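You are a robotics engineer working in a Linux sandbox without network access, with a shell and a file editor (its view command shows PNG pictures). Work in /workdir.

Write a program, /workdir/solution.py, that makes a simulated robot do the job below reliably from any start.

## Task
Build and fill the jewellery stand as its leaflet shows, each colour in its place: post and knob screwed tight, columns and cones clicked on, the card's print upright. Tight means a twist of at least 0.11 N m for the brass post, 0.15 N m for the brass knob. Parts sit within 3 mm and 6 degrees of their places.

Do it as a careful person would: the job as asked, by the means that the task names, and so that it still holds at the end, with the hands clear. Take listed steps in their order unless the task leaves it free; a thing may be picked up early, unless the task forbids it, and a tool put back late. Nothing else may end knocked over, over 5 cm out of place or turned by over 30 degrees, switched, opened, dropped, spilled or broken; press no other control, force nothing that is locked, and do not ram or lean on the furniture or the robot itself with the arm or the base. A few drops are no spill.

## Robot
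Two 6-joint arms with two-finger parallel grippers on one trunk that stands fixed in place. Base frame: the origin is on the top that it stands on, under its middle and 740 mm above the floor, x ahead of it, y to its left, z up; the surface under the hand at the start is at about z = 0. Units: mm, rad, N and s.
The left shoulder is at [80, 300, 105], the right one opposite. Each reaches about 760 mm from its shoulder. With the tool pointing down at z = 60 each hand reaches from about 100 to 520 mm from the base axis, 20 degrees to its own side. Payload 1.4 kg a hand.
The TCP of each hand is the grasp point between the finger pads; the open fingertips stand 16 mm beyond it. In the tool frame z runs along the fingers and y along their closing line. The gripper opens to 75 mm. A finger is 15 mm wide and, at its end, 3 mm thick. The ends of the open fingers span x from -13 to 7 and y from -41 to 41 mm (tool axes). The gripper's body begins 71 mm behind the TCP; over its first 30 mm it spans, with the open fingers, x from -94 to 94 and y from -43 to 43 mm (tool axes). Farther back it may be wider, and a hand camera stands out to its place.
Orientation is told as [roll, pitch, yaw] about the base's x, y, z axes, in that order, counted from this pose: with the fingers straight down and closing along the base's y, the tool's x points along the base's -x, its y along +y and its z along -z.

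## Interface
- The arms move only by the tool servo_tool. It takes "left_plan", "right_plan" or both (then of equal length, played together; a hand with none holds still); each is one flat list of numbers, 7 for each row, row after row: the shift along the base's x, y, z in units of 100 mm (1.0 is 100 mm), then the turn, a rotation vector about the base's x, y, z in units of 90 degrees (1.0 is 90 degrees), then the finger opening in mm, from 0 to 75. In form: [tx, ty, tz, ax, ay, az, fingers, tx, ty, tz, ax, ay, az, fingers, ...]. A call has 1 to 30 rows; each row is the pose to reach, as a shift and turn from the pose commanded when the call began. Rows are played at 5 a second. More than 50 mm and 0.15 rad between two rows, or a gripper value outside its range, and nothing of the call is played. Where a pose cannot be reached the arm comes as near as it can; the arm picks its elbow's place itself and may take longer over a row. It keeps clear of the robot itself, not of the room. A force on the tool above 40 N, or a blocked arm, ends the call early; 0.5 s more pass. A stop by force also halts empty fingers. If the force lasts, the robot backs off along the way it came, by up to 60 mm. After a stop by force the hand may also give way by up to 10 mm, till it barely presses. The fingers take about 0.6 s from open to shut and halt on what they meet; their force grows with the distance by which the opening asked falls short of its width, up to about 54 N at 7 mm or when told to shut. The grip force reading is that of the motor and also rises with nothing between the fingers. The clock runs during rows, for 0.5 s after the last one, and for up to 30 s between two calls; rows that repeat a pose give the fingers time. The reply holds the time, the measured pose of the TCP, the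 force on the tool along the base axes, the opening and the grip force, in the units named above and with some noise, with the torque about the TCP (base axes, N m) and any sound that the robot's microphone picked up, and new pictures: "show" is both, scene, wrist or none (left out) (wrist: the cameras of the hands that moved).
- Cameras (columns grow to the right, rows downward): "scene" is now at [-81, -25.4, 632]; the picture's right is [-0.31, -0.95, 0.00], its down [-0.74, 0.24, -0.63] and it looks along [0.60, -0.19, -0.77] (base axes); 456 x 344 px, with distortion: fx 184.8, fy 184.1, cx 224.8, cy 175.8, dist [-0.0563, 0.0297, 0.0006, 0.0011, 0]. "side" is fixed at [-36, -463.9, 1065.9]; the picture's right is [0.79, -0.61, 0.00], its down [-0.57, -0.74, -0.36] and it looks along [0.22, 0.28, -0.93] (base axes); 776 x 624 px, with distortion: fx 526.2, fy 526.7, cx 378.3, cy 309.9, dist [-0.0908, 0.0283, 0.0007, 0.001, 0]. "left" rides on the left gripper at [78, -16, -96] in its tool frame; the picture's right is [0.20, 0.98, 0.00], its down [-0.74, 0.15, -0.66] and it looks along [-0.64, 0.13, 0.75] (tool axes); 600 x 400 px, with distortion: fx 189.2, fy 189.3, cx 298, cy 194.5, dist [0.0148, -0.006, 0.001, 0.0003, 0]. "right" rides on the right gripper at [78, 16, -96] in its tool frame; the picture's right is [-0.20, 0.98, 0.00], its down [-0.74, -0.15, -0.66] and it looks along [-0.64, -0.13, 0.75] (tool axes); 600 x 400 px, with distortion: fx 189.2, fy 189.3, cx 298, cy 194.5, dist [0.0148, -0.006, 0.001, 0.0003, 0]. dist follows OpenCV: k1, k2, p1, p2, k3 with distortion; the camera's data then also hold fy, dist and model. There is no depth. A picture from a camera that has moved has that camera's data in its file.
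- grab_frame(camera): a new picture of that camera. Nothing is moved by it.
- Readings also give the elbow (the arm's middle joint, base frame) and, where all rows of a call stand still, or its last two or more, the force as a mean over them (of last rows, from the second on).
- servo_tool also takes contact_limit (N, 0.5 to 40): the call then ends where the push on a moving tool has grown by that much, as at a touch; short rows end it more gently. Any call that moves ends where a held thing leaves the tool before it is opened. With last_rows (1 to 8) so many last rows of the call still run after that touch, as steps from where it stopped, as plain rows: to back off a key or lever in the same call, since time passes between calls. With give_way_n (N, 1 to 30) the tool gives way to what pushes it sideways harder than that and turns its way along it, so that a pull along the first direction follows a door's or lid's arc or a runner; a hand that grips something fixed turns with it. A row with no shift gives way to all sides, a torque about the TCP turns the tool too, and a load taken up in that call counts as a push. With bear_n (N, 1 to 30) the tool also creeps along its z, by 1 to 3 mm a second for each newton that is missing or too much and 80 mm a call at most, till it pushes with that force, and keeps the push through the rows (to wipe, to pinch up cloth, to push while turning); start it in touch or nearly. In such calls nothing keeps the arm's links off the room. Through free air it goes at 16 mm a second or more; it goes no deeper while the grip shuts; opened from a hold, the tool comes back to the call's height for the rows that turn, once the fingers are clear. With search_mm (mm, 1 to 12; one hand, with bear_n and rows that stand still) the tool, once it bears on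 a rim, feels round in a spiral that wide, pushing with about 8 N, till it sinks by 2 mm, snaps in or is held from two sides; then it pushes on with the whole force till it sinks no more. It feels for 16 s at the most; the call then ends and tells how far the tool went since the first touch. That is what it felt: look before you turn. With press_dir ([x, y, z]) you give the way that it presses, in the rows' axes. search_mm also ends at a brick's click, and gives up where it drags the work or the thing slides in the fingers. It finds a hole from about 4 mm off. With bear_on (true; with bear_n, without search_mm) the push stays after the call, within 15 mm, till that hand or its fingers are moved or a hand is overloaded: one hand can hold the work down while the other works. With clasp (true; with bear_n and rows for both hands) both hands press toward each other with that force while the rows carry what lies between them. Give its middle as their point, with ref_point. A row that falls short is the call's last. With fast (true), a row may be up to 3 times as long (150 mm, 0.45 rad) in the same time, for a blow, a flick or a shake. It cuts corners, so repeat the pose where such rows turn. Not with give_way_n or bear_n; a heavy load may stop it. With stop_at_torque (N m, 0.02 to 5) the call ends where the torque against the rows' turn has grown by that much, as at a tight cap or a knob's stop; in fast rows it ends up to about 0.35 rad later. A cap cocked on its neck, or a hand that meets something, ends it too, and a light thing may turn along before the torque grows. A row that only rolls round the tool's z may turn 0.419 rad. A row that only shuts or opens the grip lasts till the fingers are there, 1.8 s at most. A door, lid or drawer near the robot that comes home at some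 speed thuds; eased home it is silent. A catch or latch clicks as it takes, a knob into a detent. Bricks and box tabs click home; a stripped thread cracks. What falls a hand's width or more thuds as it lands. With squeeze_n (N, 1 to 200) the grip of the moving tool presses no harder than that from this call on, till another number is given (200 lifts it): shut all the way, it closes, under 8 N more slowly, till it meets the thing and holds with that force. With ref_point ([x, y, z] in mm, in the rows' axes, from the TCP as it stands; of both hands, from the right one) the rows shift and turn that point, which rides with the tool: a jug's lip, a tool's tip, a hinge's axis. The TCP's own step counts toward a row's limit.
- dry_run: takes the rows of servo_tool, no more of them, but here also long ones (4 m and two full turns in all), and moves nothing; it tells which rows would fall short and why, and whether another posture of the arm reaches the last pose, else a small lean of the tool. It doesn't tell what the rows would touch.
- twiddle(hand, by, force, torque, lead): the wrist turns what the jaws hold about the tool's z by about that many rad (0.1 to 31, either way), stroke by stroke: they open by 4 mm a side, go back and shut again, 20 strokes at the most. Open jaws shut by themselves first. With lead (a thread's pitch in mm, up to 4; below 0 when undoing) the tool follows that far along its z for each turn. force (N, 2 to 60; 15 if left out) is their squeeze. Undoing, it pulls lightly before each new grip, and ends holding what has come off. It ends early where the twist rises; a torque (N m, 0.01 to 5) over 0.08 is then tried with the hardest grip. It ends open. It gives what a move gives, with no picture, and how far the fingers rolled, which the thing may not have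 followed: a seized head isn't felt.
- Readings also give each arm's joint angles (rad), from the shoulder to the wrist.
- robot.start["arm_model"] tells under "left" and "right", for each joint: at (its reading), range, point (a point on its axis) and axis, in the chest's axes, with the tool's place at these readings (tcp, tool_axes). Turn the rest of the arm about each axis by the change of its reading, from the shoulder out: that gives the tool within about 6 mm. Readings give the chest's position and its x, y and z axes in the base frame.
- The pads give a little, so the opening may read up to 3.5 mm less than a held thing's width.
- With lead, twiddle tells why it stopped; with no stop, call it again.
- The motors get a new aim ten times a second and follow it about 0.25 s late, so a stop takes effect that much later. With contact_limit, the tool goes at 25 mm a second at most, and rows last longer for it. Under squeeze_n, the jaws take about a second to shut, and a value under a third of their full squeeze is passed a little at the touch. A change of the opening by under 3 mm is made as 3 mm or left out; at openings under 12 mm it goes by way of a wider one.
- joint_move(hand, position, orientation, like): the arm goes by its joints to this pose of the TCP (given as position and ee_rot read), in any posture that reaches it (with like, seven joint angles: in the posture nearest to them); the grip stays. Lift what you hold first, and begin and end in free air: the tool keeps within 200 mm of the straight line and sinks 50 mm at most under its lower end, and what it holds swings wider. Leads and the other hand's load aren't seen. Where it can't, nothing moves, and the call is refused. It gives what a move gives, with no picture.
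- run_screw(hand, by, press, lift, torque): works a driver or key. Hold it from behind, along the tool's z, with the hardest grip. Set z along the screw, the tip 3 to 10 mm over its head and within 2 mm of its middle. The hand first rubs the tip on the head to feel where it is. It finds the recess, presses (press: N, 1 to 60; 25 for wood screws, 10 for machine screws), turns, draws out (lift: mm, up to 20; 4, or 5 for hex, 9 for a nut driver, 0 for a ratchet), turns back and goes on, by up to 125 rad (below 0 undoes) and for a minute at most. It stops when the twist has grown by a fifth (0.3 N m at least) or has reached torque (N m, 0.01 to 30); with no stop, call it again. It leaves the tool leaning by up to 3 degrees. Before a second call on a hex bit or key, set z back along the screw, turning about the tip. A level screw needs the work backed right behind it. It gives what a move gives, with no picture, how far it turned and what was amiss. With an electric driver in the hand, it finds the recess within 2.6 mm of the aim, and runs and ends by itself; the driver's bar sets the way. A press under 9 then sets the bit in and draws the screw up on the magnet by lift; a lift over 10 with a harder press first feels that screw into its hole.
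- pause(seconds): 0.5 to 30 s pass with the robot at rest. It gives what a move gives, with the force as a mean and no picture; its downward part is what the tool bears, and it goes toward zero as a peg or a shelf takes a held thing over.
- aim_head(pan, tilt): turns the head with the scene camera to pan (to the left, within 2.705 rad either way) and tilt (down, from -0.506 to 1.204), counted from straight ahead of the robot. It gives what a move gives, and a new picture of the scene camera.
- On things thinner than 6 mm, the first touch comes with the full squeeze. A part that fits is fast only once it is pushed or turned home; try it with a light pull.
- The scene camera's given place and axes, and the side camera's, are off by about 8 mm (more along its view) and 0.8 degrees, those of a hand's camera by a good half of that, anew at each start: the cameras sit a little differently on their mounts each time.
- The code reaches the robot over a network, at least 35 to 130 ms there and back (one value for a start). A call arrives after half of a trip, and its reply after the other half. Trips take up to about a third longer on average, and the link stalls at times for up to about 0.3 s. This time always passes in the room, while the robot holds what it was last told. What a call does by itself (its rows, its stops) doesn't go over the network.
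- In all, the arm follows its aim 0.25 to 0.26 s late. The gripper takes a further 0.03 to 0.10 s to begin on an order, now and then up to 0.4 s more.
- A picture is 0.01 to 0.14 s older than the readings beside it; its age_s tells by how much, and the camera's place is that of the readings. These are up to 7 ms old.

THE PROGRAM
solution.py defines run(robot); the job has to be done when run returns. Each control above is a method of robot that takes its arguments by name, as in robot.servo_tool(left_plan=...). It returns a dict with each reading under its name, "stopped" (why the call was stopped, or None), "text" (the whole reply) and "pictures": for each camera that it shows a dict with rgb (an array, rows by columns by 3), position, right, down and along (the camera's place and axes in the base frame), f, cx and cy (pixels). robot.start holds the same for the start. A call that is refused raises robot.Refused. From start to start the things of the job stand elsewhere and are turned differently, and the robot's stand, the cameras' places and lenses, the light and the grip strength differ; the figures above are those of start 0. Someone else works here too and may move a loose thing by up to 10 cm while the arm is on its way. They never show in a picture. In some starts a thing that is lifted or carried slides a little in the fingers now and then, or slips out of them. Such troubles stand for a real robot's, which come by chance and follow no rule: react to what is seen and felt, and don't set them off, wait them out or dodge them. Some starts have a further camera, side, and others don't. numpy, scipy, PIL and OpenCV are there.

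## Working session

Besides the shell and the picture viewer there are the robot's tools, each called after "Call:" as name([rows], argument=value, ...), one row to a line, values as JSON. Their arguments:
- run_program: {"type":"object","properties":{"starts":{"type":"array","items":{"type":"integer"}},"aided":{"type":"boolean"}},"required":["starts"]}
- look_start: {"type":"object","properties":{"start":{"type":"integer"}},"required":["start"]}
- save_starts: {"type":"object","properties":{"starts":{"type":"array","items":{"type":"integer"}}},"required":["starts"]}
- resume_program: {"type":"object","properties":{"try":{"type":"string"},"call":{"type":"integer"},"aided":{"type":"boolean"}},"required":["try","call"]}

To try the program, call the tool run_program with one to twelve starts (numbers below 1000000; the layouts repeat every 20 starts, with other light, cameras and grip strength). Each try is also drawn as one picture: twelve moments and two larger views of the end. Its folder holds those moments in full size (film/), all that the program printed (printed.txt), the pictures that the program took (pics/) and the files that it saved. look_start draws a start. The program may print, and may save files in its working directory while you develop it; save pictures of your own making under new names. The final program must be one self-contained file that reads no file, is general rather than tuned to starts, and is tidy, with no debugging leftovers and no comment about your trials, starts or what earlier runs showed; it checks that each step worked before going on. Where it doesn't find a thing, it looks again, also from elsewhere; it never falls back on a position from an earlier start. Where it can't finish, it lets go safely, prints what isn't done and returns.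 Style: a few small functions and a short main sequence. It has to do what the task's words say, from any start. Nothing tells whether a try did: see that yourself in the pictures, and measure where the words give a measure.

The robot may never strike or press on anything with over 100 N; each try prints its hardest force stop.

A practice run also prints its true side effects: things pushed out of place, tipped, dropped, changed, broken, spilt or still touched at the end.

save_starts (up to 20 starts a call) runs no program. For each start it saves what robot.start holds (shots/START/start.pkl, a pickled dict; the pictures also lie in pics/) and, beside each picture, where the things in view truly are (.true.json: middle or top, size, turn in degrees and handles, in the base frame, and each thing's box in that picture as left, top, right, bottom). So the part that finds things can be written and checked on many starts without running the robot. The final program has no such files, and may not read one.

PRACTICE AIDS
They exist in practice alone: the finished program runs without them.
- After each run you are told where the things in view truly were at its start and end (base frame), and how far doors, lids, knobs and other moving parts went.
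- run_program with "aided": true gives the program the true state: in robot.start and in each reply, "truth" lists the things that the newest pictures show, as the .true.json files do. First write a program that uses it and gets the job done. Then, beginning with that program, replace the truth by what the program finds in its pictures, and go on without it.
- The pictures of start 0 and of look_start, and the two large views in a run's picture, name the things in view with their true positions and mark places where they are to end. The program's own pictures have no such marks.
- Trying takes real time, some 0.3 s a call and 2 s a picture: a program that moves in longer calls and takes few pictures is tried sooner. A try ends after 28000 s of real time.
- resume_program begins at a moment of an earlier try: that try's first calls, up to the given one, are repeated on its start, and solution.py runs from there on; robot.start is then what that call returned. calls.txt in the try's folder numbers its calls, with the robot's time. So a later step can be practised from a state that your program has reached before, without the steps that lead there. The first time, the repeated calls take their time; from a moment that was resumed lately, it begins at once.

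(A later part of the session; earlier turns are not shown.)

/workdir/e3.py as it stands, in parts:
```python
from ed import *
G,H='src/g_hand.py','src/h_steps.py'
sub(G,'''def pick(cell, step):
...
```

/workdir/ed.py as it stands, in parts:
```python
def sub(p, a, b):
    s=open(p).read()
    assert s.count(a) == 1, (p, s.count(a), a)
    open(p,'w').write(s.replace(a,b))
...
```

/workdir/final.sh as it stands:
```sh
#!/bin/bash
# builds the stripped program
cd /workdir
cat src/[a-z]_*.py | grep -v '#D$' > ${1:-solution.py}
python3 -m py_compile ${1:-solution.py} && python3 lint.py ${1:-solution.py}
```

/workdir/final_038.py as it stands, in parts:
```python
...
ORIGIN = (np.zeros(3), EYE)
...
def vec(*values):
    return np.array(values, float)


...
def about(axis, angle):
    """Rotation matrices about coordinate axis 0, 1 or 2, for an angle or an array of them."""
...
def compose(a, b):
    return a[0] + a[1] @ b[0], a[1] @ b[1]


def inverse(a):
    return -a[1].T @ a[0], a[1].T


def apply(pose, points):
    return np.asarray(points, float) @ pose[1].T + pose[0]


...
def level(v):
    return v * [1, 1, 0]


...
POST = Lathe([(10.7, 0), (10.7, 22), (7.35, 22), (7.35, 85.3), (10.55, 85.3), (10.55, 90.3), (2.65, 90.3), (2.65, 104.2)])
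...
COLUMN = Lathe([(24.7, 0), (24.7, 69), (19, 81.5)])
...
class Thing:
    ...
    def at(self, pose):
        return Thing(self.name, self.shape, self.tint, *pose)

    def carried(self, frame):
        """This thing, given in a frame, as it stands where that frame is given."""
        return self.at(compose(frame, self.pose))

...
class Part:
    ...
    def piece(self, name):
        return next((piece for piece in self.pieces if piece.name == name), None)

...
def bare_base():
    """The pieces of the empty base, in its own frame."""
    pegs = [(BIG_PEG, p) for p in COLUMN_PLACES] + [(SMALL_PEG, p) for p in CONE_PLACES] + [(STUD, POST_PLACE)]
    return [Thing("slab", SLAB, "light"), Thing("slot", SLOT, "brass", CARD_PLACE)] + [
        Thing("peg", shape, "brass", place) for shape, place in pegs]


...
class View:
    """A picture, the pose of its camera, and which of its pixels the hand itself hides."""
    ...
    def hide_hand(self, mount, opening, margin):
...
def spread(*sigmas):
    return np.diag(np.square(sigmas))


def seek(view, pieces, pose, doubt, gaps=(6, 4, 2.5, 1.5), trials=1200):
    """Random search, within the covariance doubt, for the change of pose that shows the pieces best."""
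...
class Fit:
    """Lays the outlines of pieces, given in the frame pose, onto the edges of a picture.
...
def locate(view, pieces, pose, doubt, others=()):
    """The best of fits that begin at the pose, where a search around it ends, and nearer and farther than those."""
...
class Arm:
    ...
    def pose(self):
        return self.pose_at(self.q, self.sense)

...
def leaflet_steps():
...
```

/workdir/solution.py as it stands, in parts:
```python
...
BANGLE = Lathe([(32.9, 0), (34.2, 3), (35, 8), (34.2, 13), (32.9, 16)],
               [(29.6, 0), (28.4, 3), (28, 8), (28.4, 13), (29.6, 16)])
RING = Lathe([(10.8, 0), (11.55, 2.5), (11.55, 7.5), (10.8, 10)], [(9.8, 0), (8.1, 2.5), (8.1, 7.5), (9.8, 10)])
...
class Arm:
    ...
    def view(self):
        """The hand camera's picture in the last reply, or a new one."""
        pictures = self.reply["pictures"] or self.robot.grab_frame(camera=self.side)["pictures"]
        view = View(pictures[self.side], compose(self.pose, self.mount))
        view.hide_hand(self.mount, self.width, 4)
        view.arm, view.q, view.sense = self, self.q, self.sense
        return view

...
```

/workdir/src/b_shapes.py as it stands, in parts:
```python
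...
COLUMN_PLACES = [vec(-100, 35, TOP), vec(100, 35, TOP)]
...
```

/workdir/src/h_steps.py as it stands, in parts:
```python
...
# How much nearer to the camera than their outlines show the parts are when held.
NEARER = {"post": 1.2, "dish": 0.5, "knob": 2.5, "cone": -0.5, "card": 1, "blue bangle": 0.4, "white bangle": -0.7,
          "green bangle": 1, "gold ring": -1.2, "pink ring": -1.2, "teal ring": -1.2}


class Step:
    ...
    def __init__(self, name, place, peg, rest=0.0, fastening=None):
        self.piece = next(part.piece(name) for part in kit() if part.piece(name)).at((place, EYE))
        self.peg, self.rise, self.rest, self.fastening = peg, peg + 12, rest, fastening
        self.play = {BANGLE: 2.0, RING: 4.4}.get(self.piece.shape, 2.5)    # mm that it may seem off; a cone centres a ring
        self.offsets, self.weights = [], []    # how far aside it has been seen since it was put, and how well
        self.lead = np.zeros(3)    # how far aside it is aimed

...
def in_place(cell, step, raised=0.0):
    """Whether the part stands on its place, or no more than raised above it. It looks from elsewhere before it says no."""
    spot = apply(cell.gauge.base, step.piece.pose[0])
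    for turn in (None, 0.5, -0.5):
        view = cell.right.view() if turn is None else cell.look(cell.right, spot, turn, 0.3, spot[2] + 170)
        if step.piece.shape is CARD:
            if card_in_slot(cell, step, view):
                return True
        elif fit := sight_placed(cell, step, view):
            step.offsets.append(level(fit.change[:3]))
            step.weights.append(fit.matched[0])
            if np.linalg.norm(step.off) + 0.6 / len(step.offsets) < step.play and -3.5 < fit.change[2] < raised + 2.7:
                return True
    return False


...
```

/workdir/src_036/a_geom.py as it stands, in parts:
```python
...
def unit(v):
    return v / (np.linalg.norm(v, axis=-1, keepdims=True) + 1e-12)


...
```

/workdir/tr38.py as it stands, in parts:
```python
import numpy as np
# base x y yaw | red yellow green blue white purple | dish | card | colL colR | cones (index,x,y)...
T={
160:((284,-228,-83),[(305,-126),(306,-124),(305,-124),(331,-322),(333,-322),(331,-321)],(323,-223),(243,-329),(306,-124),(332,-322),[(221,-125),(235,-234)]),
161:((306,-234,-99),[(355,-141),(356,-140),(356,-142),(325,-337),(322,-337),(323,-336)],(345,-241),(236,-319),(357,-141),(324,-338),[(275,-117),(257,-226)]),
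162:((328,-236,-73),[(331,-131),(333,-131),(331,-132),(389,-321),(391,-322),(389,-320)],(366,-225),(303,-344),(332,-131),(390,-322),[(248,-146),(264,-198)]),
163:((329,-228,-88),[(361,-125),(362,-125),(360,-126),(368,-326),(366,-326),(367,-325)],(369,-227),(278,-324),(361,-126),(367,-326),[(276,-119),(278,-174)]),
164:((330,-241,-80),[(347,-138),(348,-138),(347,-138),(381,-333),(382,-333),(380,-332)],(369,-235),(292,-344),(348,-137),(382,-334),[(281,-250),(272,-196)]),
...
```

```bash
cd /workdir && cat > bo.py <<'EOF'
"""offline: bangle offsets through the pictures of a run"""
import sys,glob,json,pickle,numpy as np
from PIL import Image
import importlib.util
spec=importlib.util.spec_from_file_location('S','final_038.py'); S=importlib.util.module_from_spec(spec); spec.loader.exec_module(S)
globals().update({k:v for k,v in vars(S).items() if not k.startswith('__')})
from tr38 import T
MOUNT=pickle.load(open('mount.pkl','rb'))['right']
def load(f):
    p=json.load(open(f[:-3]+'json')); p['rgb']=np.array(Image.open(f).convert('RGB')); return p
def views_of(k, first=330):
    d=glob.glob(f'runs/03[789]_start{k}')[0]
    b=T[k][0]; base=(vec(b[0],b[1],0),about(2,np.radians(b[2])))
    steps=leaflet_steps(); firm=bare_base()[:2]+bare_base()[4:7]+[s.piece for s in steps[:5] if s.piece.shape in(POST,COLUMN)]
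    bang=[s.piece for s in steps[5:11]]; cover=[steps[1].piece,steps[2].piece]
    out=[]
    for f in sorted(glob.glob(d+'/pics/*right.png'),key=lambda s:int(s.split('/')[-1].split('_')[0])):
        n=int(f.split('/')[-1].split('_')[0])
        if n<first: continue
        v=View(load(f)); tool=compose(v.pose,inverse(MOUNT))
        if np.linalg.norm(level(tool[0]-base[0]))>200: continue
        v.hide_hand(MOUNT,72,6)
        A=np.eye(6); A[:3,3:]=np.cross(np.eye(3),base[0]-v.pose[0]).T
        doubt=A@spread(10,10,10,.04,.04,.04)@A.T
        ot=[t.carried(base) for t in cover+bang]
        fit=Fit(v,firm,base,doubt,ot,start=seek(v,firm,base,doubt))
        fit=Fit(v,firm,fit.pose,spread(1,1,1,.01,.01,.01),[t.carried(fit.pose) for t in cover+bang],reaches=(3,2,2))
        if fit.share<0.45: continue
        out.append((n,v.picture,fit.pose,tool,fit.share))
    return out,firm,cover,bang
if __name__=='__main__':
    k=int(sys.argv[1]); out,firm,cover,bang=views_of(k); pickle.dump(out,open(f'v/bo{k}.pkl','wb'))
    for n,pic,B,tool,share in out:
        v=View(pic); v.hide_hand(MOUNT,72,6); s=''; there=[]
        for p in bang[::-1]:
            fit=locate(v,[p.at(ORIGIN)],compose(B,p.pose),spread(2,2,.4,.01,.01,.02),[t.carried(B) for t in firm+cover+there+[q for q in bang if q.pose[0][2]<p.pose[0][2]]])
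            if fit.share>.55 and fit.matched[0]>12:
                o=fit.change[:3]@B[1]; s=f' {p.name[:3]}({o[0]:4.1f},{o[1]:4.1f})n{fit.matched[0]}'+s; there.append(p)
        t=apply(inverse(B),tool[0])
        print(n,'%.2f'%share,'tool',t.round(0),s,flush=True)
EOF
(python3 bo.py 176 > v/bo176.txt &  python3 bo.py 172 > v/bo172.txt; wait); cat v/bo176.txt
```

```text
331 0.58 tool [-91.  28. 106.] 
332 0.68 tool [-93.  31. 105.] 
344 0.74 tool [-92.  30.  78.] 
349 0.93 tool [-93.  31. 112.] 
377 0.83 tool [96. 28. 79.] 
382 0.87 tool [ 96.  28. 112.] 
409 0.81 tool [-88.  24. 142.] 
410 0.80 tool [-88.  27. 129.] 
421 0.74 tool [-86.  26.  47.]  red( 0.4, 1.6)n65
427 0.91 tool [-88.  25. 136.]  red( 0.1, 0.8)n167
466 0.82 tool [ 96.  22. 133.] 
467 0.83 tool [ 92.  26. 131.] 
478 0.67 tool [93. 23. 50.]  blu( 4.6, 1.5)n20 whi(-3.6,-5.4)n48
490 0.81 tool [ 93.  23. 137.]  blu( 0.4,-1.7)n199
492 0.89 tool [123.   2. 144.]  red(-0.6, 0.8)n107 blu(-0.2,-1.3)n127
511 0.76 tool [-87.  24. 135.]  red( 0.2, 0.9)n157 blu( 0.6,-3.5)n35
513 0.76 tool [-90.  29. 127.]  red( 0.2, 0.8)n144
524 0.83 tool [-88.  28.  61.]  red(-0.4, 1.4)n32 yel( 0.8, 2.9)n65
535 0.86 tool [-90.  29. 134.]  red( 0.2, 0.7)n38 yel( 1.3, 0.9)n164
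537 0.61 tool [-54.  40. 142.]  yel( 6.8,-1.2)n72
599 0.78 tool [ 95.  23. 136.]  blu( 0.6,-1.8)n194
600 0.78 tool [ 91.  26. 133.]  blu( 0.7,-1.9)n184
610 0.71 tool [94. 25. 65.]  blu( 1.6,-1.5)n29 whi( 0.7, 0.2)n64
614 0.79 tool [ 93.  25. 139.]  blu( 1.0,-1.6)n37 whi( 0.5, 0.3)n128
670 0.73 tool [-85.  26. 138.]  red( 0.2, 0.7)n36 yel( 1.1, 0.9)n161
671 0.77 tool [-93.  29. 131.]  red( 0.0, 0.7)n35 yel( 1.2, 1.0)n161
683 0.84 tool [-91.  28.  82.]  red( 1.4, 0.7)n35 blu( 2.8,-1.5)n13 yel( 1.7, 0.2)n42 gre(-3.7, 3.3)n59
689 0.71 tool [-91.  29. 139.]  red( 0.2, 0.6)n38 yel( 1.7,-0.2)n50 whi(-0.7,-0.4)n15 gre( 0.0, 0.5)n144
691 0.85 tool [-155.   13.  207.] 
713 0.72 tool [ 94.  26. 132.]  blu( 0.4,-1.6)n64 whi( 0.3, 0.5)n138
715 0.73 tool [ 94.  28. 131.]  blu( 0.6,-1.5)n59 whi( 0.4, 0.5)n136
727 0.81 tool [93. 23. 79.]  blu( 0.7,-1.5)n33 whi(-0.3, 0.1)n35 pur( 1.3,-1.5)n89
731 0.75 tool [ 92.  26. 138.]  blu( 0.4,-1.5)n57 whi(-0.3, 0.4)n57 pur(-0.4, 1.7)n191
733 0.78 tool [120.  20. 152.]  red( 2.4,-0.1)n60 yel(-2.3, 1.6)n20 whi( 0.4,-0.3)n44 gre( 0.8, 0.6)n76 pur(-1.3, 2.1)n130
735 0.80 tool [ 96.   7. 152.]  blu( 0.8,-1.5)n32 whi(-0.2,-0.1)n38 pur(-1.0, 2.0)n159
739 0.80 tool [ 21. -94. 200.]  red( 3.8,-2.4)n46 blu(-0.1,-2.0)n40 yel( 1.8,-1.8)n51 whi(-0.1, 1.5)n21 gre( 0.6, 0.6)n108 pur(-2.4, 0.3)n106
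748 0.70 tool [133. 117.  74.]  red( 4.4,-0.1)n30
750 0.68 tool [-95. -58.  77.]  red( 2.1,-2.3)n47 yel( 0.1, 0.6)n15 gre( 0.8,-2.1)n33
751 0.66 tool [-98. -54.  72.] 
758 0.63 tool [-97. -55.  57.]  red( 0.0,-1.0)n51
764 0.64 tool [-98. -54.  78.] 
768 0.54 tool [185. -68.  93.] 
769 0.85 tool [186. -65.  71.]  blu( 0.0, 0.1)n37 whi( 0.7,-1.2)n15 pur(-0.8, 1.9)n109
773 0.49 tool [186. -66.  93.]  blu(-1.9,-1.9)n32 whi(-1.8, 3.6)n49
792 0.74 tool [-48. -58.  78.]  blu( 2.8, 1.4)n29 whi(-1.2,-1.4)n28 pur(-0.6, 1.7)n108
844 0.77 tool [  64. -183.   80.]  blu( 1.1, 0.4)n32 whi(-1.1,-1.5)n34 pur(-0.6, 1.8)n114
845 0.79 tool [  62. -183.   75.]  blu( 1.3, 0.5)n32 whi(-1.1,-1.6)n34 pur(-0.8, 1.8)n66
849 0.73 tool [  62. -184.   81.]  blu( 1.1, 0.6)n32 whi(-3.5,-0.2)n32 pur(-0.7, 1.7)n101
867 0.45 tool [ -4. -50.  71.] 
872 0.65 tool [ -3. -51.  91.]  red( 0.4, 0.5)n50 yel( 1.2,-0.5)n54 gre( 0.4, 0.2)n73
929 0.53 tool [-98. -57. 100.]  red(-1.1,-1.1)n32 yel(-0.9,-1.0)n26 gre(-0.8,-0.1)n70
942 0.60 tool [-97. -54. 102.] 
996 0.62 tool [-44. -60.  99.]  blu( 2.1, 0.7)n34 whi(-0.8,-0.7)n19 pur(-0.7, 1.9)n120
1011 0.70 tool [-47. -56.  95.]  red( 2.3,-2.5)n48 yel( 2.4,-1.3)n76 pur(-0.7, 1.8)n117
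1088 0.49 tool [ -4. -73.  94.]  red(-1.9, 6.1)n32 yel(-0.6, 3.2)n35 gre(-2.3, 4.1)n92
1102 0.73 tool [ 86. -58.  89.]  blu( 1.7,-1.4)n27 whi(-0.5, 0.1)n28 pur( 0.0, 2.0)n121
1103 0.73 tool [ 88. -55.  85.]  blu( 1.6,-1.4)n24 whi(-0.5, 0.2)n28 pur( 0.1, 2.1)n115
1122 0.75 tool [ 85. -55.  90.]  whi(-0.4, 0.3)n28 pur( 0.2, 2.1)n116
1124 0.48 tool [114. -71. 120.]  red(-4.7, 2.3)n28 yel(-2.5, 1.6)n37 gre(-2.7, 1.6)n123
```

```bash
cd /workdir && cat > bo2.py <<'EOF'
import sys,time,os
os.environ['OMP_NUM_THREADS']='1'; os.environ['OPENBLAS_NUM_THREADS']='1'
from bo import *
cv2.setNumThreads(1)
def collect(k):
    d=glob.glob(f'runs/03[789]_start{k}')[0]
    b=T[k][0]; base=(vec(b[0],b[1],0),about(2,np.radians(b[2])))
    steps=leaflet_steps(); firm=bare_base()[:2]+bare_base()[4:7]+[s.piece for s in steps[:5] if s.piece.shape in(POST,COLUMN)]
    bang=[s.piece for s in steps[5:11]]; cover=[steps[1].piece,steps[2].piece]
    out=[]
    for f in sorted(glob.glob(d+'/pics/*right.png'),key=lambda s:int(s.split('/')[-1].split('_')[0])):
        n=int(f.split('/')[-1].split('_')[0])
        if n<300: continue
        j=json.load(open(f[:-3]+'json')); pose=(np.array(j['position']),np.array([j['right'],j['down'],j['along']]).T)
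        t=apply(inverse(base),compose(pose,inverse(MOUNT))[0])
        side=int(t[0]>0)
        if np.linalg.norm((t-COLUMN_PLACES[side])[:2])>65 or t[2]>190: continue
        if t[2]<108: out.append((n,side,None)); continue
        v=View(load(f)); v.hide_hand(MOUNT,72,6)
        A=np.eye(6); A[:3,3:]=np.cross(np.eye(3),base[0]-v.pose[0]).T
        doubt=A@spread(10,10,10,.04,.04,.04)@A.T
        ot=[t.carried(base) for t in cover+bang]
        fit=Fit(v,firm,base,doubt,ot,start=seek(v,firm,base,doubt,trials=600))
        if fit.share<0.5: continue
        B=fit.pose; top=None
        for p in bang[side::2][::-1]:
            fb=locate(v,[p.at(ORIGIN)],compose(B,p.pose),spread(2,2,.4,.01,.01,.02),[t.carried(B) for t in firm+cover+[q for q in bang if q.pose[0][2]<p.pose[0][2]]])
            if fb.share>.55 and fb.matched[0]>70: top=p.name; break
        if top: out.append((n,side,(top,f,B)))
    pickle.dump(out,open(f'v/bq{k}.pkl','wb'))
    print(k,' '.join(f"{n}{'LR'[s]}:{r[0][:3] if r else '-'}" for n,s,r in out),flush=True)
for k in list(T)[int(sys.argv[1])::2]: collect(k)
EOF
time (python3 bo2.py 0 > v/b0.txt & python3 bo2.py 1 > v/b1.txt; wait); sort v/b0.txt v/b1.txt | cut -c1-420 | head -8
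```

```text
160 334L:- 335L:- 348L:- 354L:- 367R:- 368R:- 381R:- 387R:- 421L:- 429L:red 433L:red 470R:- 474R:blu 499L:red 500L:red 512L:- 515L:yel 576R:blu 577R:blu 590R:- 598R:whi 600R:whi 602R:whi 608R:whi 610R:whi 612R:whi 614R:whi 615R:- 620R:blu 622R:blu 623R:blu 633R:- 640R:whi 642R:whi 644R:whi 650R:whi 652R:whi 654R:whi 656R:whi 657R:- 661R:blu 663R:blu 664R:blu 673R:- 678R:whi 681R:whi 683R:whi 689R:whi 691R:whi 695R:wh
161 344L:- 345L:- 356L:- 363L:- 374R:- 375R:- 387R:- 393R:- 465L:- 470L:red 542R:- 550R:blu 573L:red 574L:red 585L:- 597L:yel 659R:blu 660R:blu 672R:- 678R:whi 681R:whi 683R:whi 689R:whi 748L:yel 749L:yel 760L:- 775L:gre 777L:gre 784L:gre 786L:gre 790L:gre 791L:- 798L:yel 800L:yel 801L:yel 813L:- 817L:gre 842R:whi 843R:whi 856R:- 863R:pur
162 329L:- 330L:- 342L:- 347L:- 362R:- 363R:- 375R:- 380R:- 481L:- 485L:red 591R:- 602R:blu 621L:red 622L:red 634L:- 643L:yel 700R:blu 701R:blu 712R:- 724R:whi 726R:whi 728R:whi 734R:whi 737R:whi 739R:whi 741R:whi 742R:- 743R:- 752R:blu 754R:blu 755R:blu 766R:- 773R:whi 832L:yel 833L:yel 847L:- 858L:gre 860L:gre 886R:whi 887R:whi 902R:- 907R:pur
163 332L:- 333L:- 345L:- 351L:- 386R:- 387R:- 398R:- 404R:- 475L:- 485L:red 487L:red 521R:- 526R:blu 548L:red 549L:red 560L:- 564L:yel 566L:yel 568L:yel 658R:blu 659R:blu 670R:- 676R:whi 678R:whi 680R:whi 737L:yel 738L:yel 750L:- 757L:gre 778R:whi 779R:whi 792R:- 795R:pur
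164 353L:- 354L:- 367L:- 391R:- 406R:- 412R:- 492L:- 505L:red 509L:red 547R:- 556R:blu 583L:red 584L:red 595L:- 601L:yel 665R:blu 666R:blu 676R:- 688R:whi 745L:yel 746L:yel 758L:- 770L:gre 772L:gre 798R:whi 799R:whi 812R:- 819R:pur 823R:pur
165 334L:- 335L:- 347L:- 352L:- 366R:- 381R:- 386R:- 461L:- 469L:red 502R:- 507R:whi 527L:red 528L:red 539L:- 543L:yel 545L:yel 613R:- 678L:yel 679L:yel 694L:- 699L:gre 722R:whi 723R:whi 736R:- 740R:pur
166 378L:- 389L:- 409R:- 410R:- 423R:- 468L:- 483L:red 520R:- 525R:blu 548L:red 549L:red 560L:- 573L:yel 575L:yel 628R:blu 629R:blu 639R:- 645R:whi 669L:yel 681L:- 685L:gre 709R:whi 710R:whi 722R:- 732R:pur
167 321L:- 322L:- 335L:- 340L:- 394R:- 395R:- 408R:- 413R:- 448L:- 451L:red 491R:- 494R:blu 515L:red 516L:red 527L:- 532L:yel 534L:yel 537L:yel 543L:yel 545L:yel 547L:yel 549L:yel 550L:- 557L:red 559L:red 560L:red 570L:- 575L:yel 577L:yel 579L:yel 587L:yel 650R:blu 651R:blu 663R:- 666R:whi 723L:yel 724L:yel 735L:- 742L:gre 763R:whi 764R:whi 776R:- 781R:pur
real	2m48.396s
user	4m39.003s
sys	0m9.611s
```

```bash
cd /workdir && cat > bo3.py <<'EOF'
import sys,time,os
os.environ['OMP_NUM_THREADS']='1'; os.environ['OPENBLAS_NUM_THREADS']='1'
from bo import *
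import tr38
def truth(k):
    b,bang,dish,card,cl,cr,cones=T[k]; rng=np.random.default_rng(0); N=200000
    x=b[0]+rng.uniform(-.5,.5,N); y=b[1]+rng.uniform(-.5,.5,N); a=np.radians(b[2]+rng.uniform(-.5,.5,N))
    P=lambda u,v:np.stack([x+u*np.cos(a)-v*np.sin(a),y+u*np.sin(a)+v*np.cos(a)],1)
    ok=np.ones(N,bool)
    for p,q in [(P(-100,35),cl),(P(100,35),cr)]+[(min((P(u,-50) for u in(-110,-55,0)),key=lambda p:np.linalg.norm(p[0]-c)),c) for c in cones]:
        ok&=(np.abs(p-q)<=0.55).all(1)
    R=about(2,a[ok].mean())
    return {n+' bangle':np.r_[np.array(q)-P(-100 if i<3 else 100,35)[ok].mean(0),0]@R for i,(n,q) in enumerate(zip('red yellow green blue white purple'.split(),bang))}
steps=leaflet_steps(); firm=bare_base()[:2]+bare_base()[4:7]+[s.piece for s in steps[:5] if s.piece.shape in(POST,COLUMN)]
bang=[s.piece for s in steps[5:11]]; cover=[steps[1].piece,steps[2].piece]
def samples():
    S_=[]
    for k in T:
        out=pickle.load(open(f'v/bq{k}.pkl','rb')); tr=truth(k); last={}
        for side in (0,1):
            groups=[[]]
            for n,s,r in out:
                if s!=side: continue
                if r is None: groups.append([])
                else: groups[-1].append((n,)+r)
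            for g in groups:
                if g: last[g[0][1]]=[x for x in g if x[1]==g[0][1]]
        for name,g in last.items():
            for i,(n,_,f,B) in enumerate(g):
                S_.append(dict(k=k,name=name,n=n,i=i,f=f,B=B,truth=tr[name],held=n>g[0][0]+18 and g[i][0]-g[max(i-1,0)][0]!=2))
    return S_
if __name__=='__main__':
    S_=samples()
    for s in S_:
        v=View(load(s['f'])); v.hide_hand(MOUNT,72,6); B=s['B']; i=[p.name for p in bang].index(s['name']); p=bang[i]; there=bang[:i]
        fb=Fit(v,firm,B,spread(1,1,1,.005,.005,.005),[t.carried(B) for t in cover+there+[p]]); B=s['B']=fb.pose
        others=[t.carried(B) for t in firm+cover+there]
        fit=locate(v,[p.at(ORIGIN)],compose(B,p.pose),spread(2,2,.4,.01,.01,.02),others)
        col=firm[-2+i%2]
        fc=Fit(v,[col.at(ORIGIN)],compose(B,col.pose),spread(2,2,.4,.004,.004,.02),[t.carried(B) for t in [q for q in firm if q is not col]+cover+there+[p]])
        eye=apply(inverse(B),v.pose[0]); s['dir']=unit(level(p.pose[0]-eye)); s['eye']=eye
        s['e0']=fit.change[:3]@B[1]; s['c']=fc.change[:3]@B[1]; s['m']=fit.matched[0]; s['mc']=fc.matched[0]; s['doubt']=fit.doubt
    pickle.dump(S_,open('v/bs.pkl','wb'))
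EOF
time python3 bo3.py; cat > bo4.py <<'EOF'
import pickle,numpy as np
S=pickle.load(open('v/bs.pkl','rb'))
def ax(s,e): d=s['dir']; return e@d, e@np.array([-d[1],d[0],0])
print(len(S))
for name in 'red yellow green blue white purple'.split():
  for label,sel in (('first',lambda s:s['i']==0),('looks',lambda s:s['i']>0 and not s['held']),('held',lambda s:s['held'])):
    ss=[s for s in S if s['name'].startswith(name) and sel(s)]
    if not ss: continue
    e0=np.array([ax(s,s['e0']-s['truth']) for s in ss]); c=np.array([ax(s,s['c']) for s in ss]); e1=e0-c
    print(f"{name:7}{label:6}{len(ss):3} dir {np.mean([np.degrees(np.arctan2(*s['dir'][1::-1])) for s in ss]):.0f} e0 {e0.mean(0).round(2)} sd {e0.std(0).round(2)} | col {c.mean(0).round(2)} sd {c.std(0).round(2)} | rel {e1.mean(0).round(2)} sd {e1.std(0).round(2)} z {np.mean([s['e0'][2] for s in ss]):.2f}")
EOF
python3 bo4.py
```

```text
298
red    first  20 dir 131 e0 [0.41 0.03] sd [0.31 0.48] | col [-0.11  0.02] sd [0.06 0.08] | rel [0.53 0.01] sd [0.3  0.48] z -0.57
red    looks   7 dir 114 e0 [0.52 0.36] sd [0.6  0.55] | col [-0.01  0.08] sd [0.21 0.09] | rel [0.54 0.28] sd [0.49 0.56] z -0.50
red    held   35 dir 134 e0 [ 0.42 -0.07] sd [0.34 0.52] | col [-0.28 -0.05] sd [0.14 0.13] | rel [ 0.7  -0.02] sd [0.38 0.5 ] z -0.45
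yellow first  20 dir 134 e0 [ 0.35 -0.63] sd [0.41 0.32] | col [-0.23 -0.04] sd [0.06 0.13] | rel [ 0.58 -0.6 ] sd [0.42 0.39] z -0.05
yellow looks  16 dir 131 e0 [-0.   -0.54] sd [1.6  0.43] | col [-0.05 -0.04] sd [0.27 0.16] | rel [ 0.05 -0.5 ] sd [1.79 0.43] z -0.05
yellow held   32 dir 134 e0 [ 0.34 -0.63] sd [0.45 0.36] | col [-0.4  -0.06] sd [0.17 0.12] | rel [ 0.74 -0.57] sd [0.52 0.4 ] z -0.09
green  first  18 dir 134 e0 [0.64 0.13] sd [0.36 0.39] | col [-0.24  0.01] sd [0.14 0.07] | rel [0.87 0.13] sd [0.35 0.38] z -0.26
green  looks   2 dir 145 e0 [1.18 0.37] sd [0.14 0.1 ] | col [-0.38 -0.03] sd [0.26 0.04] | rel [1.56 0.4 ] sd [0.4  0.06] z -0.20
blue   first  19 dir 45 e0 [0.92 0.23] sd [0.46 0.37] | col [ 0.01 -0.14] sd [0.16 0.15] | rel [0.91 0.37] sd [0.49 0.35] z -0.42
blue   looks  12 dir 62 e0 [ 1.   -0.23] sd [0.66 0.3 ] | col [-0.   -0.17] sd [0.11 0.1 ] | rel [ 1.   -0.07] sd [0.73 0.37] z -0.48
blue   held   26 dir 43 e0 [1.09 0.22] sd [0.36 0.41] | col [-0.02 -0.17] sd [0.21 0.16] | rel [1.11 0.39] sd [0.37 0.42] z -0.49
white  first  20 dir 48 e0 [ 0.04 -0.3 ] sd [0.68 0.49] | col [-0.09 -0.04] sd [0.15 0.1 ] | rel [ 0.12 -0.26] sd [0.67 0.54] z 0.23
white  looks  14 dir 82 e0 [-0.06 -0.22] sd [0.57 0.41] | col [-0.1  -0.05] sd [0.19 0.16] | rel [ 0.03 -0.17] sd [0.7  0.49] z 0.23
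white  held   33 dir 35 e0 [ 0.38 -0.18] sd [0.51 0.33] | col [-0.15  0.02] sd [0.19 0.12] | rel [ 0.52 -0.2 ] sd [0.56 0.35] z 0.29
purple first  19 dir 35 e0 [ 1.23 -0.05] sd [1.  0.4] | col [-0.11  0.04] sd [0.19 0.16] | rel [ 1.34 -0.09] sd [1.1  0.48] z -0.37
purple looks   5 dir 74 e0 [0.93 0.19] sd [0.3  0.33] | col [-0.21 -0.06] sd [0.19 0.09] | rel [1.14 0.25] sd [0.19 0.27] z -0.32
real	1m18.013s
user	1m9.418s
sys	0m6.544s
```

```bash
cd /workdir && grep "whi" v/bo172.txt | head -24; cat >> bo4.py <<'EOF'
print()
B={'red':.4,'yellow':.35,'green':.6,'blue':.95,'white':.1,'purple':1}
for s in S:
    e=np.array(ax(s,s['e0']-s['truth']))-[B[s['name'].split()[0]],0]
    if np.hypot(*e)>1.15 and not s['held']: print(s['k'],s['name'],s['n'],s['i'],'err',e.round(1),'seen',s['e0'].round(1),'true',s['truth'][:2].round(1),'m',s['m'],'dir %.0f'%np.degrees(np.arctan2(*s['dir'][1::-1])))
EOF
python3 bo4.py | tail -n +19
```

```text
646 0.58 tool [106.  32.  51.]  whi( 0.4,-1.6)n77
659 0.78 tool [107.  33. 126.]  blu( 0.7, 1.9)n36 whi( 0.4, 1.8)n148
661 0.87 tool [123.  24. 135.]  red( 1.2,-1.4)n60 yel(-1.4, 0.4)n83 whi( 0.6, 1.6)n108
663 0.79 tool [110.  13. 135.]  yel(-0.9,-0.6)n63 whi( 0.3, 1.7)n106
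763 0.58 tool [107.  28. 122.]  blu( 0.9, 1.4)n38 whi( 0.2, 1.9)n132
764 0.59 tool [103.  31. 120.]  blu( 1.1, 1.4)n31 whi( 0.3, 1.9)n132
776 0.67 tool [102.  30.  68.]  blu( 1.4, 1.6)n22 whi(-0.6, 1.4)n30 pur( 0.5,-0.4)n69
783 0.70 tool [104.  30. 126.]  blu( 1.1, 1.8)n27 whi( 0.2, 2.7)n33 pur( 0.6, 1.5)n174
785 0.83 tool [121.  23. 151.]  red( 1.6,-1.5)n55 yel( 3.7,-0.7)n45 whi( 1.3, 1.6)n29 gre( 0.8, 0.9)n69 pur(-0.6, 2.1)n121
787 0.82 tool [103.   8. 151.]  blu( 0.2, 1.9)n26 whi( 0.2, 1.5)n37 pur( 0.4, 1.4)n136
822 0.83 tool [191. -26. 168.]  blu(-0.4, 1.9)n25 whi(-0.1, 2.4)n32 pur(-0.4, 1.7)n140
858 0.67 tool [ -2. -44.  65.]  blu( 0.4, 1.1)n18 whi( 0.7, 1.2)n15 pur( 0.4, 0.2)n68
859 0.63 tool [ -1. -43.  55.]  blu( 0.7, 0.7)n16 whi( 0.9, 0.9)n14 pur( 0.4, 0.0)n66
875 0.67 tool [ -3. -44.  65.]  blu( 0.5, 1.0)n18 whi( 0.9, 0.7)n16 pur( 0.4, 0.3)n67
1053 0.63 tool [  1. -42.  88.]  blu( 0.7, 1.2)n18 whi( 0.8, 1.2)n17 pur( 0.2, 0.8)n77
1054 0.63 tool [ -0. -44.  79.]  blu( 0.8, 1.1)n17 whi( 0.6, 1.8)n17 pur( 0.4, 0.8)n73
1065 0.63 tool [  0. -44.  89.]  red(-1.2,-0.4)n18 blu( 0.5, 1.4)n18 yel(-1.3, 0.7)n18 whi( 0.4, 1.9)n15 gre( 1.8, 0.4)n42 pur( 0.2, 0.9)n78
1082 0.74 tool [101. -61.  84.]  blu( 1.1, 2.1)n23 whi(-0.3, 2.3)n22 pur( 0.9, 1.9)n110
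1083 0.72 tool [101. -59.  79.]  blu( 0.8, 2.2)n18 whi(-0.4, 2.2)n21 pur( 1.2, 2.1)n116
1100 0.76 tool [101. -62.  80.]  blu( 2.1, 2.7)n21 whi(-0.1, 2.4)n20 pur( 1.1, 2.2)n121
160 red bangle 433 1 err [0.2 1.3] seen [ 0.5 -0.9 -0.4] true [ 1.8 -1.5] m 141 dir 89
162 white bangle 773 0 err [-2.4 -1.8] seen [-0.2 -2.2 -0.3] true [0.3 0.7] m 133 dir 44
162 purple bangle 907 0 err [ 3.5 -0.5] seen [ 2.   1.1 -0.5] true [-2.2 -0.6] m 131 dir 29
163 yellow bangle 566 1 err [-0.3 -1.5] seen [-1.1  2.3  0.3] true [-1.5  0.9] m 97 dir 163
164 red bangle 509 1 err [1.1 0.3] seen [ 1.   0.6 -0.5] true [ 1. -1.] m 126 dir 83
166 blue bangle 525 0 err [0.8 0.9] seen [ 0.2 -0.2 -0.5] true [-0.4 -2.1] m 188 dir 44
168 blue bangle 638 0 err [-1.1 -0.3] seen [-0.3 -0.4 -0.4] true [-0.4 -0. ] m 172 dir 47
168 blue bangle 641 2 err [-1.2 -0.3] seen [-0.2 -0.4 -0.5] true [-0.4 -0. ] m 168 dir 50
168 purple bangle 787 0 err [-1.3 -0.1] seen [-0.5  0.7 -0.1] true [-0.3  0.9] m 195 dir 33
169 yellow bangle 610 0 err [-0.5 -1. ] seen [ 0.4 -1.6 -0.1] true [-0.5 -2.2] m 165 dir 134
169 purple bangle 843 0 err [ 1.8 -1.2] seen [ 1.8 -0.9 -0.3] true [-1.2 -1. ] m 161 dir 26
172 white bangle 661 1 err [-1.3  0.6] seen [0.6 1.6 0.2] true [0.6 2.9] m 108 dir 116
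172 white bangle 663 2 err [-1.4  0. ] seen [0.3 1.7 0.2] true [0.6 2.9] m 106 dir 77
176 yellow bangle 537 1 err [-6.4 -0.9] seen [ 6.7 -1.1 -0.7] true [0.8 0. ] m 74 dir 161
```

```bash
cd /workdir && cat >> bo4.py <<'EOF'
print('true along/lateral; median errors')
for name in 'red yellow green blue white purple'.split():
    ss=[s for s in S if s['name'].startswith(name) and s['i']==0]
    t=np.array([ax(s,s['truth']) for s in ss]); e=np.array([ax(s,s['e0']-s['truth']) for s in S if s['name'].startswith(name) and s['m']>100])
    print(name,t.mean(0).round(2),t.std(0).round(2),'err',np.median(e,0).round(2))
EOF
python3 bo4.py | tail -7
```

```text
true along/lateral; median errors
red [-0.82 -0.13] [0.71 0.95] err [0.41 0.07]
yellow [-0.23 -0.03] [0.66 0.84] err [ 0.3  -0.69]
green [-0.69 -0.01] [0.76 0.85] err [0.75 0.08]
blue [-0.87 -0.07] [0.82 0.87] err [1.09 0.12]
white [-0.08 -0.05] [1.14 0.74] err [ 0.23 -0.19]
purple [-1.15  0.31] [0.96 0.54] err [ 1.06 -0.01]
```

```bash
cd /workdir && cp -r src src_038 && python3 - <<'EOF'
from ed import sub
sub('src/h_steps.py', '''NEARER = {"post": 1.2, "dish": 0.5, "knob": 2.5, "cone": -0.5, "card": 1, "blue bangle": 0.4, "white bangle": -0.7,
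          "green bangle": 1, "gold ring": -1.2, "pink ring": -1.2, "teal ring": -1.2}
''', '''NEARER = {"post": 1.2, "dish": 0.5, "knob": 2.5, "cone": -0.5, "card": 1, "red bangle": 0.8, "blue bangle": 1.2,
          "yellow bangle": 0.2, "white bangle": -0.6, "green bangle": 1.6, "purple bangle": 1.1,
          "gold ring": -1.2, "pink ring": -1.2, "teal ring": -1.2}
# By how much shading shifts the outline of a bangle that lies in its place, away from the camera and to the left.
SHADING = {"red bangle": (0.4, 0), "blue bangle": (1, 0), "yellow bangle": (0.3, -0.6), "white bangle": (0.2, -0.2),
           "green bangle": (0.7, 0), "purple bangle": (1, 0)}
''')
sub('src/h_steps.py', '{BANGLE: 2.0, RING: 4.4}', '{BANGLE: 1.8, RING: 4.4}')
sub('src/h_steps.py', '''            step.offsets.append(level(fit.change[:3]))
''', '''            facing = about(2, np.arctan2(*(spot - view.pose[0])[1::-1]))
            step.offsets.append(level(fit.change[:3]) - facing @ vec(*SHADING.get(step.piece.name, (0, 0)), 0))
''')
EOF
./final.sh; diff final_038.py solution.py
```

```text
unused import numpy
undefined np
unused arg outline step
1940 lines; longest [(126, 1640), (125, 1766), (125, 1412), (125, 691), (125, 391), (124, 1887), (123, 1824), (123, 1795), (123, 1623), (123, 1548), (123, 1279), (123, 1255)]
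1606,1607c1606,1611
< NEARER = {"post": 1.2, "dish": 0.5, "knob": 2.5, "cone": -0.5, "card": 1, "blue bangle": 0.4, "white bangle": -0.7,
<           "green bangle": 1, "gold ring": -1.2, "pink ring": -1.2, "teal ring": -1.2}
---
> NEARER = {"post": 1.2, "dish": 0.5, "knob": 2.5, "cone": -0.5, "card": 1, "red bangle": 0.8, "blue bangle": 1.2,
>           "yellow bangle": 0.2, "white bangle": -0.6, "green bangle": 1.6, "purple bangle": 1.1,
>           "gold ring": -1.2, "pink ring": -1.2, "teal ring": -1.2}
> # By how much shading shifts the outline of a bangle that lies in its place, away from the camera and to the left.
> SHADING = {"red bangle": (0.4, 0), "blue bangle": (1, 0), "yellow bangle": (0.3, -0.6), "white bangle": (0.2, -0.2),
>            "green bangle": (0.7, 0), "purple bangle": (1, 0)}
1619c1623
<         self.play = {BANGLE: 2.0, RING: 4.4}.get(self.piece.shape, 2.5)    # mm that it may seem off; a cone centres a ring
---
>         self.play = {BANGLE: 1.8, RING: 4.4}.get(self.piece.shape, 2.5)    # mm that it may seem off; a cone centres a ring
1799c1803,1804
<             step.offsets.append(level(fit.change[:3]))
---
>             facing = about(2, np.arctan2(*(spot - view.pose[0])[1::-1]))
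>             step.offsets.append(level(fit.change[:3]) - facing @ vec(*SHADING.get(step.piece.name, (0, 0)), 0))
```

```bash
cd /workdir && sed -i 's/SHADING/SEEMS_OFF/; s/^# By how much shading shifts the outline of a bangle that lies in its place, away from the camera and to the left\./# How far a bangle that lies in its place seems off by its outline: away from the camera, and to the left./; s/^           "green bangle": (0.7, 0)/             "green bangle": (0.7, 0)/' src/h_steps.py && ./final.sh && grep -n -B1 -A1 "SEEMS_OFF" solution.py && python3 -c "import solution; print(len(solution.leaflet_steps()))"
```

```text
unused import numpy
undefined np
unused arg outline step
1940 lines; longest [(126, 1640), (125, 1766), (125, 1412), (125, 691), (125, 391), (124, 1887), (123, 1824), (123, 1795), (123, 1623), (123, 1548), (123, 1279), (123, 1255)]
1609-# How far a bangle that lies in its place seems off by its outline: away from the camera, and to the left.
1610:SEEMS_OFF = {"red bangle": (0.4, 0), "blue bangle": (1, 0), "yellow bangle": (0.3, -0.6), "white bangle": (0.2, -0.2),
1611-             "green bangle": (0.7, 0), "purple bangle": (1, 0)}
--
1803-            facing = about(2, np.arctan2(*(spot - view.pose[0])[1::-1]))
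1804:            step.offsets.append(level(fit.change[:3]) - facing @ vec(*SEEMS_OFF.get(step.piece.name, (0, 0)), 0))
1805-            step.weights.append(fit.matched[0])
18
```

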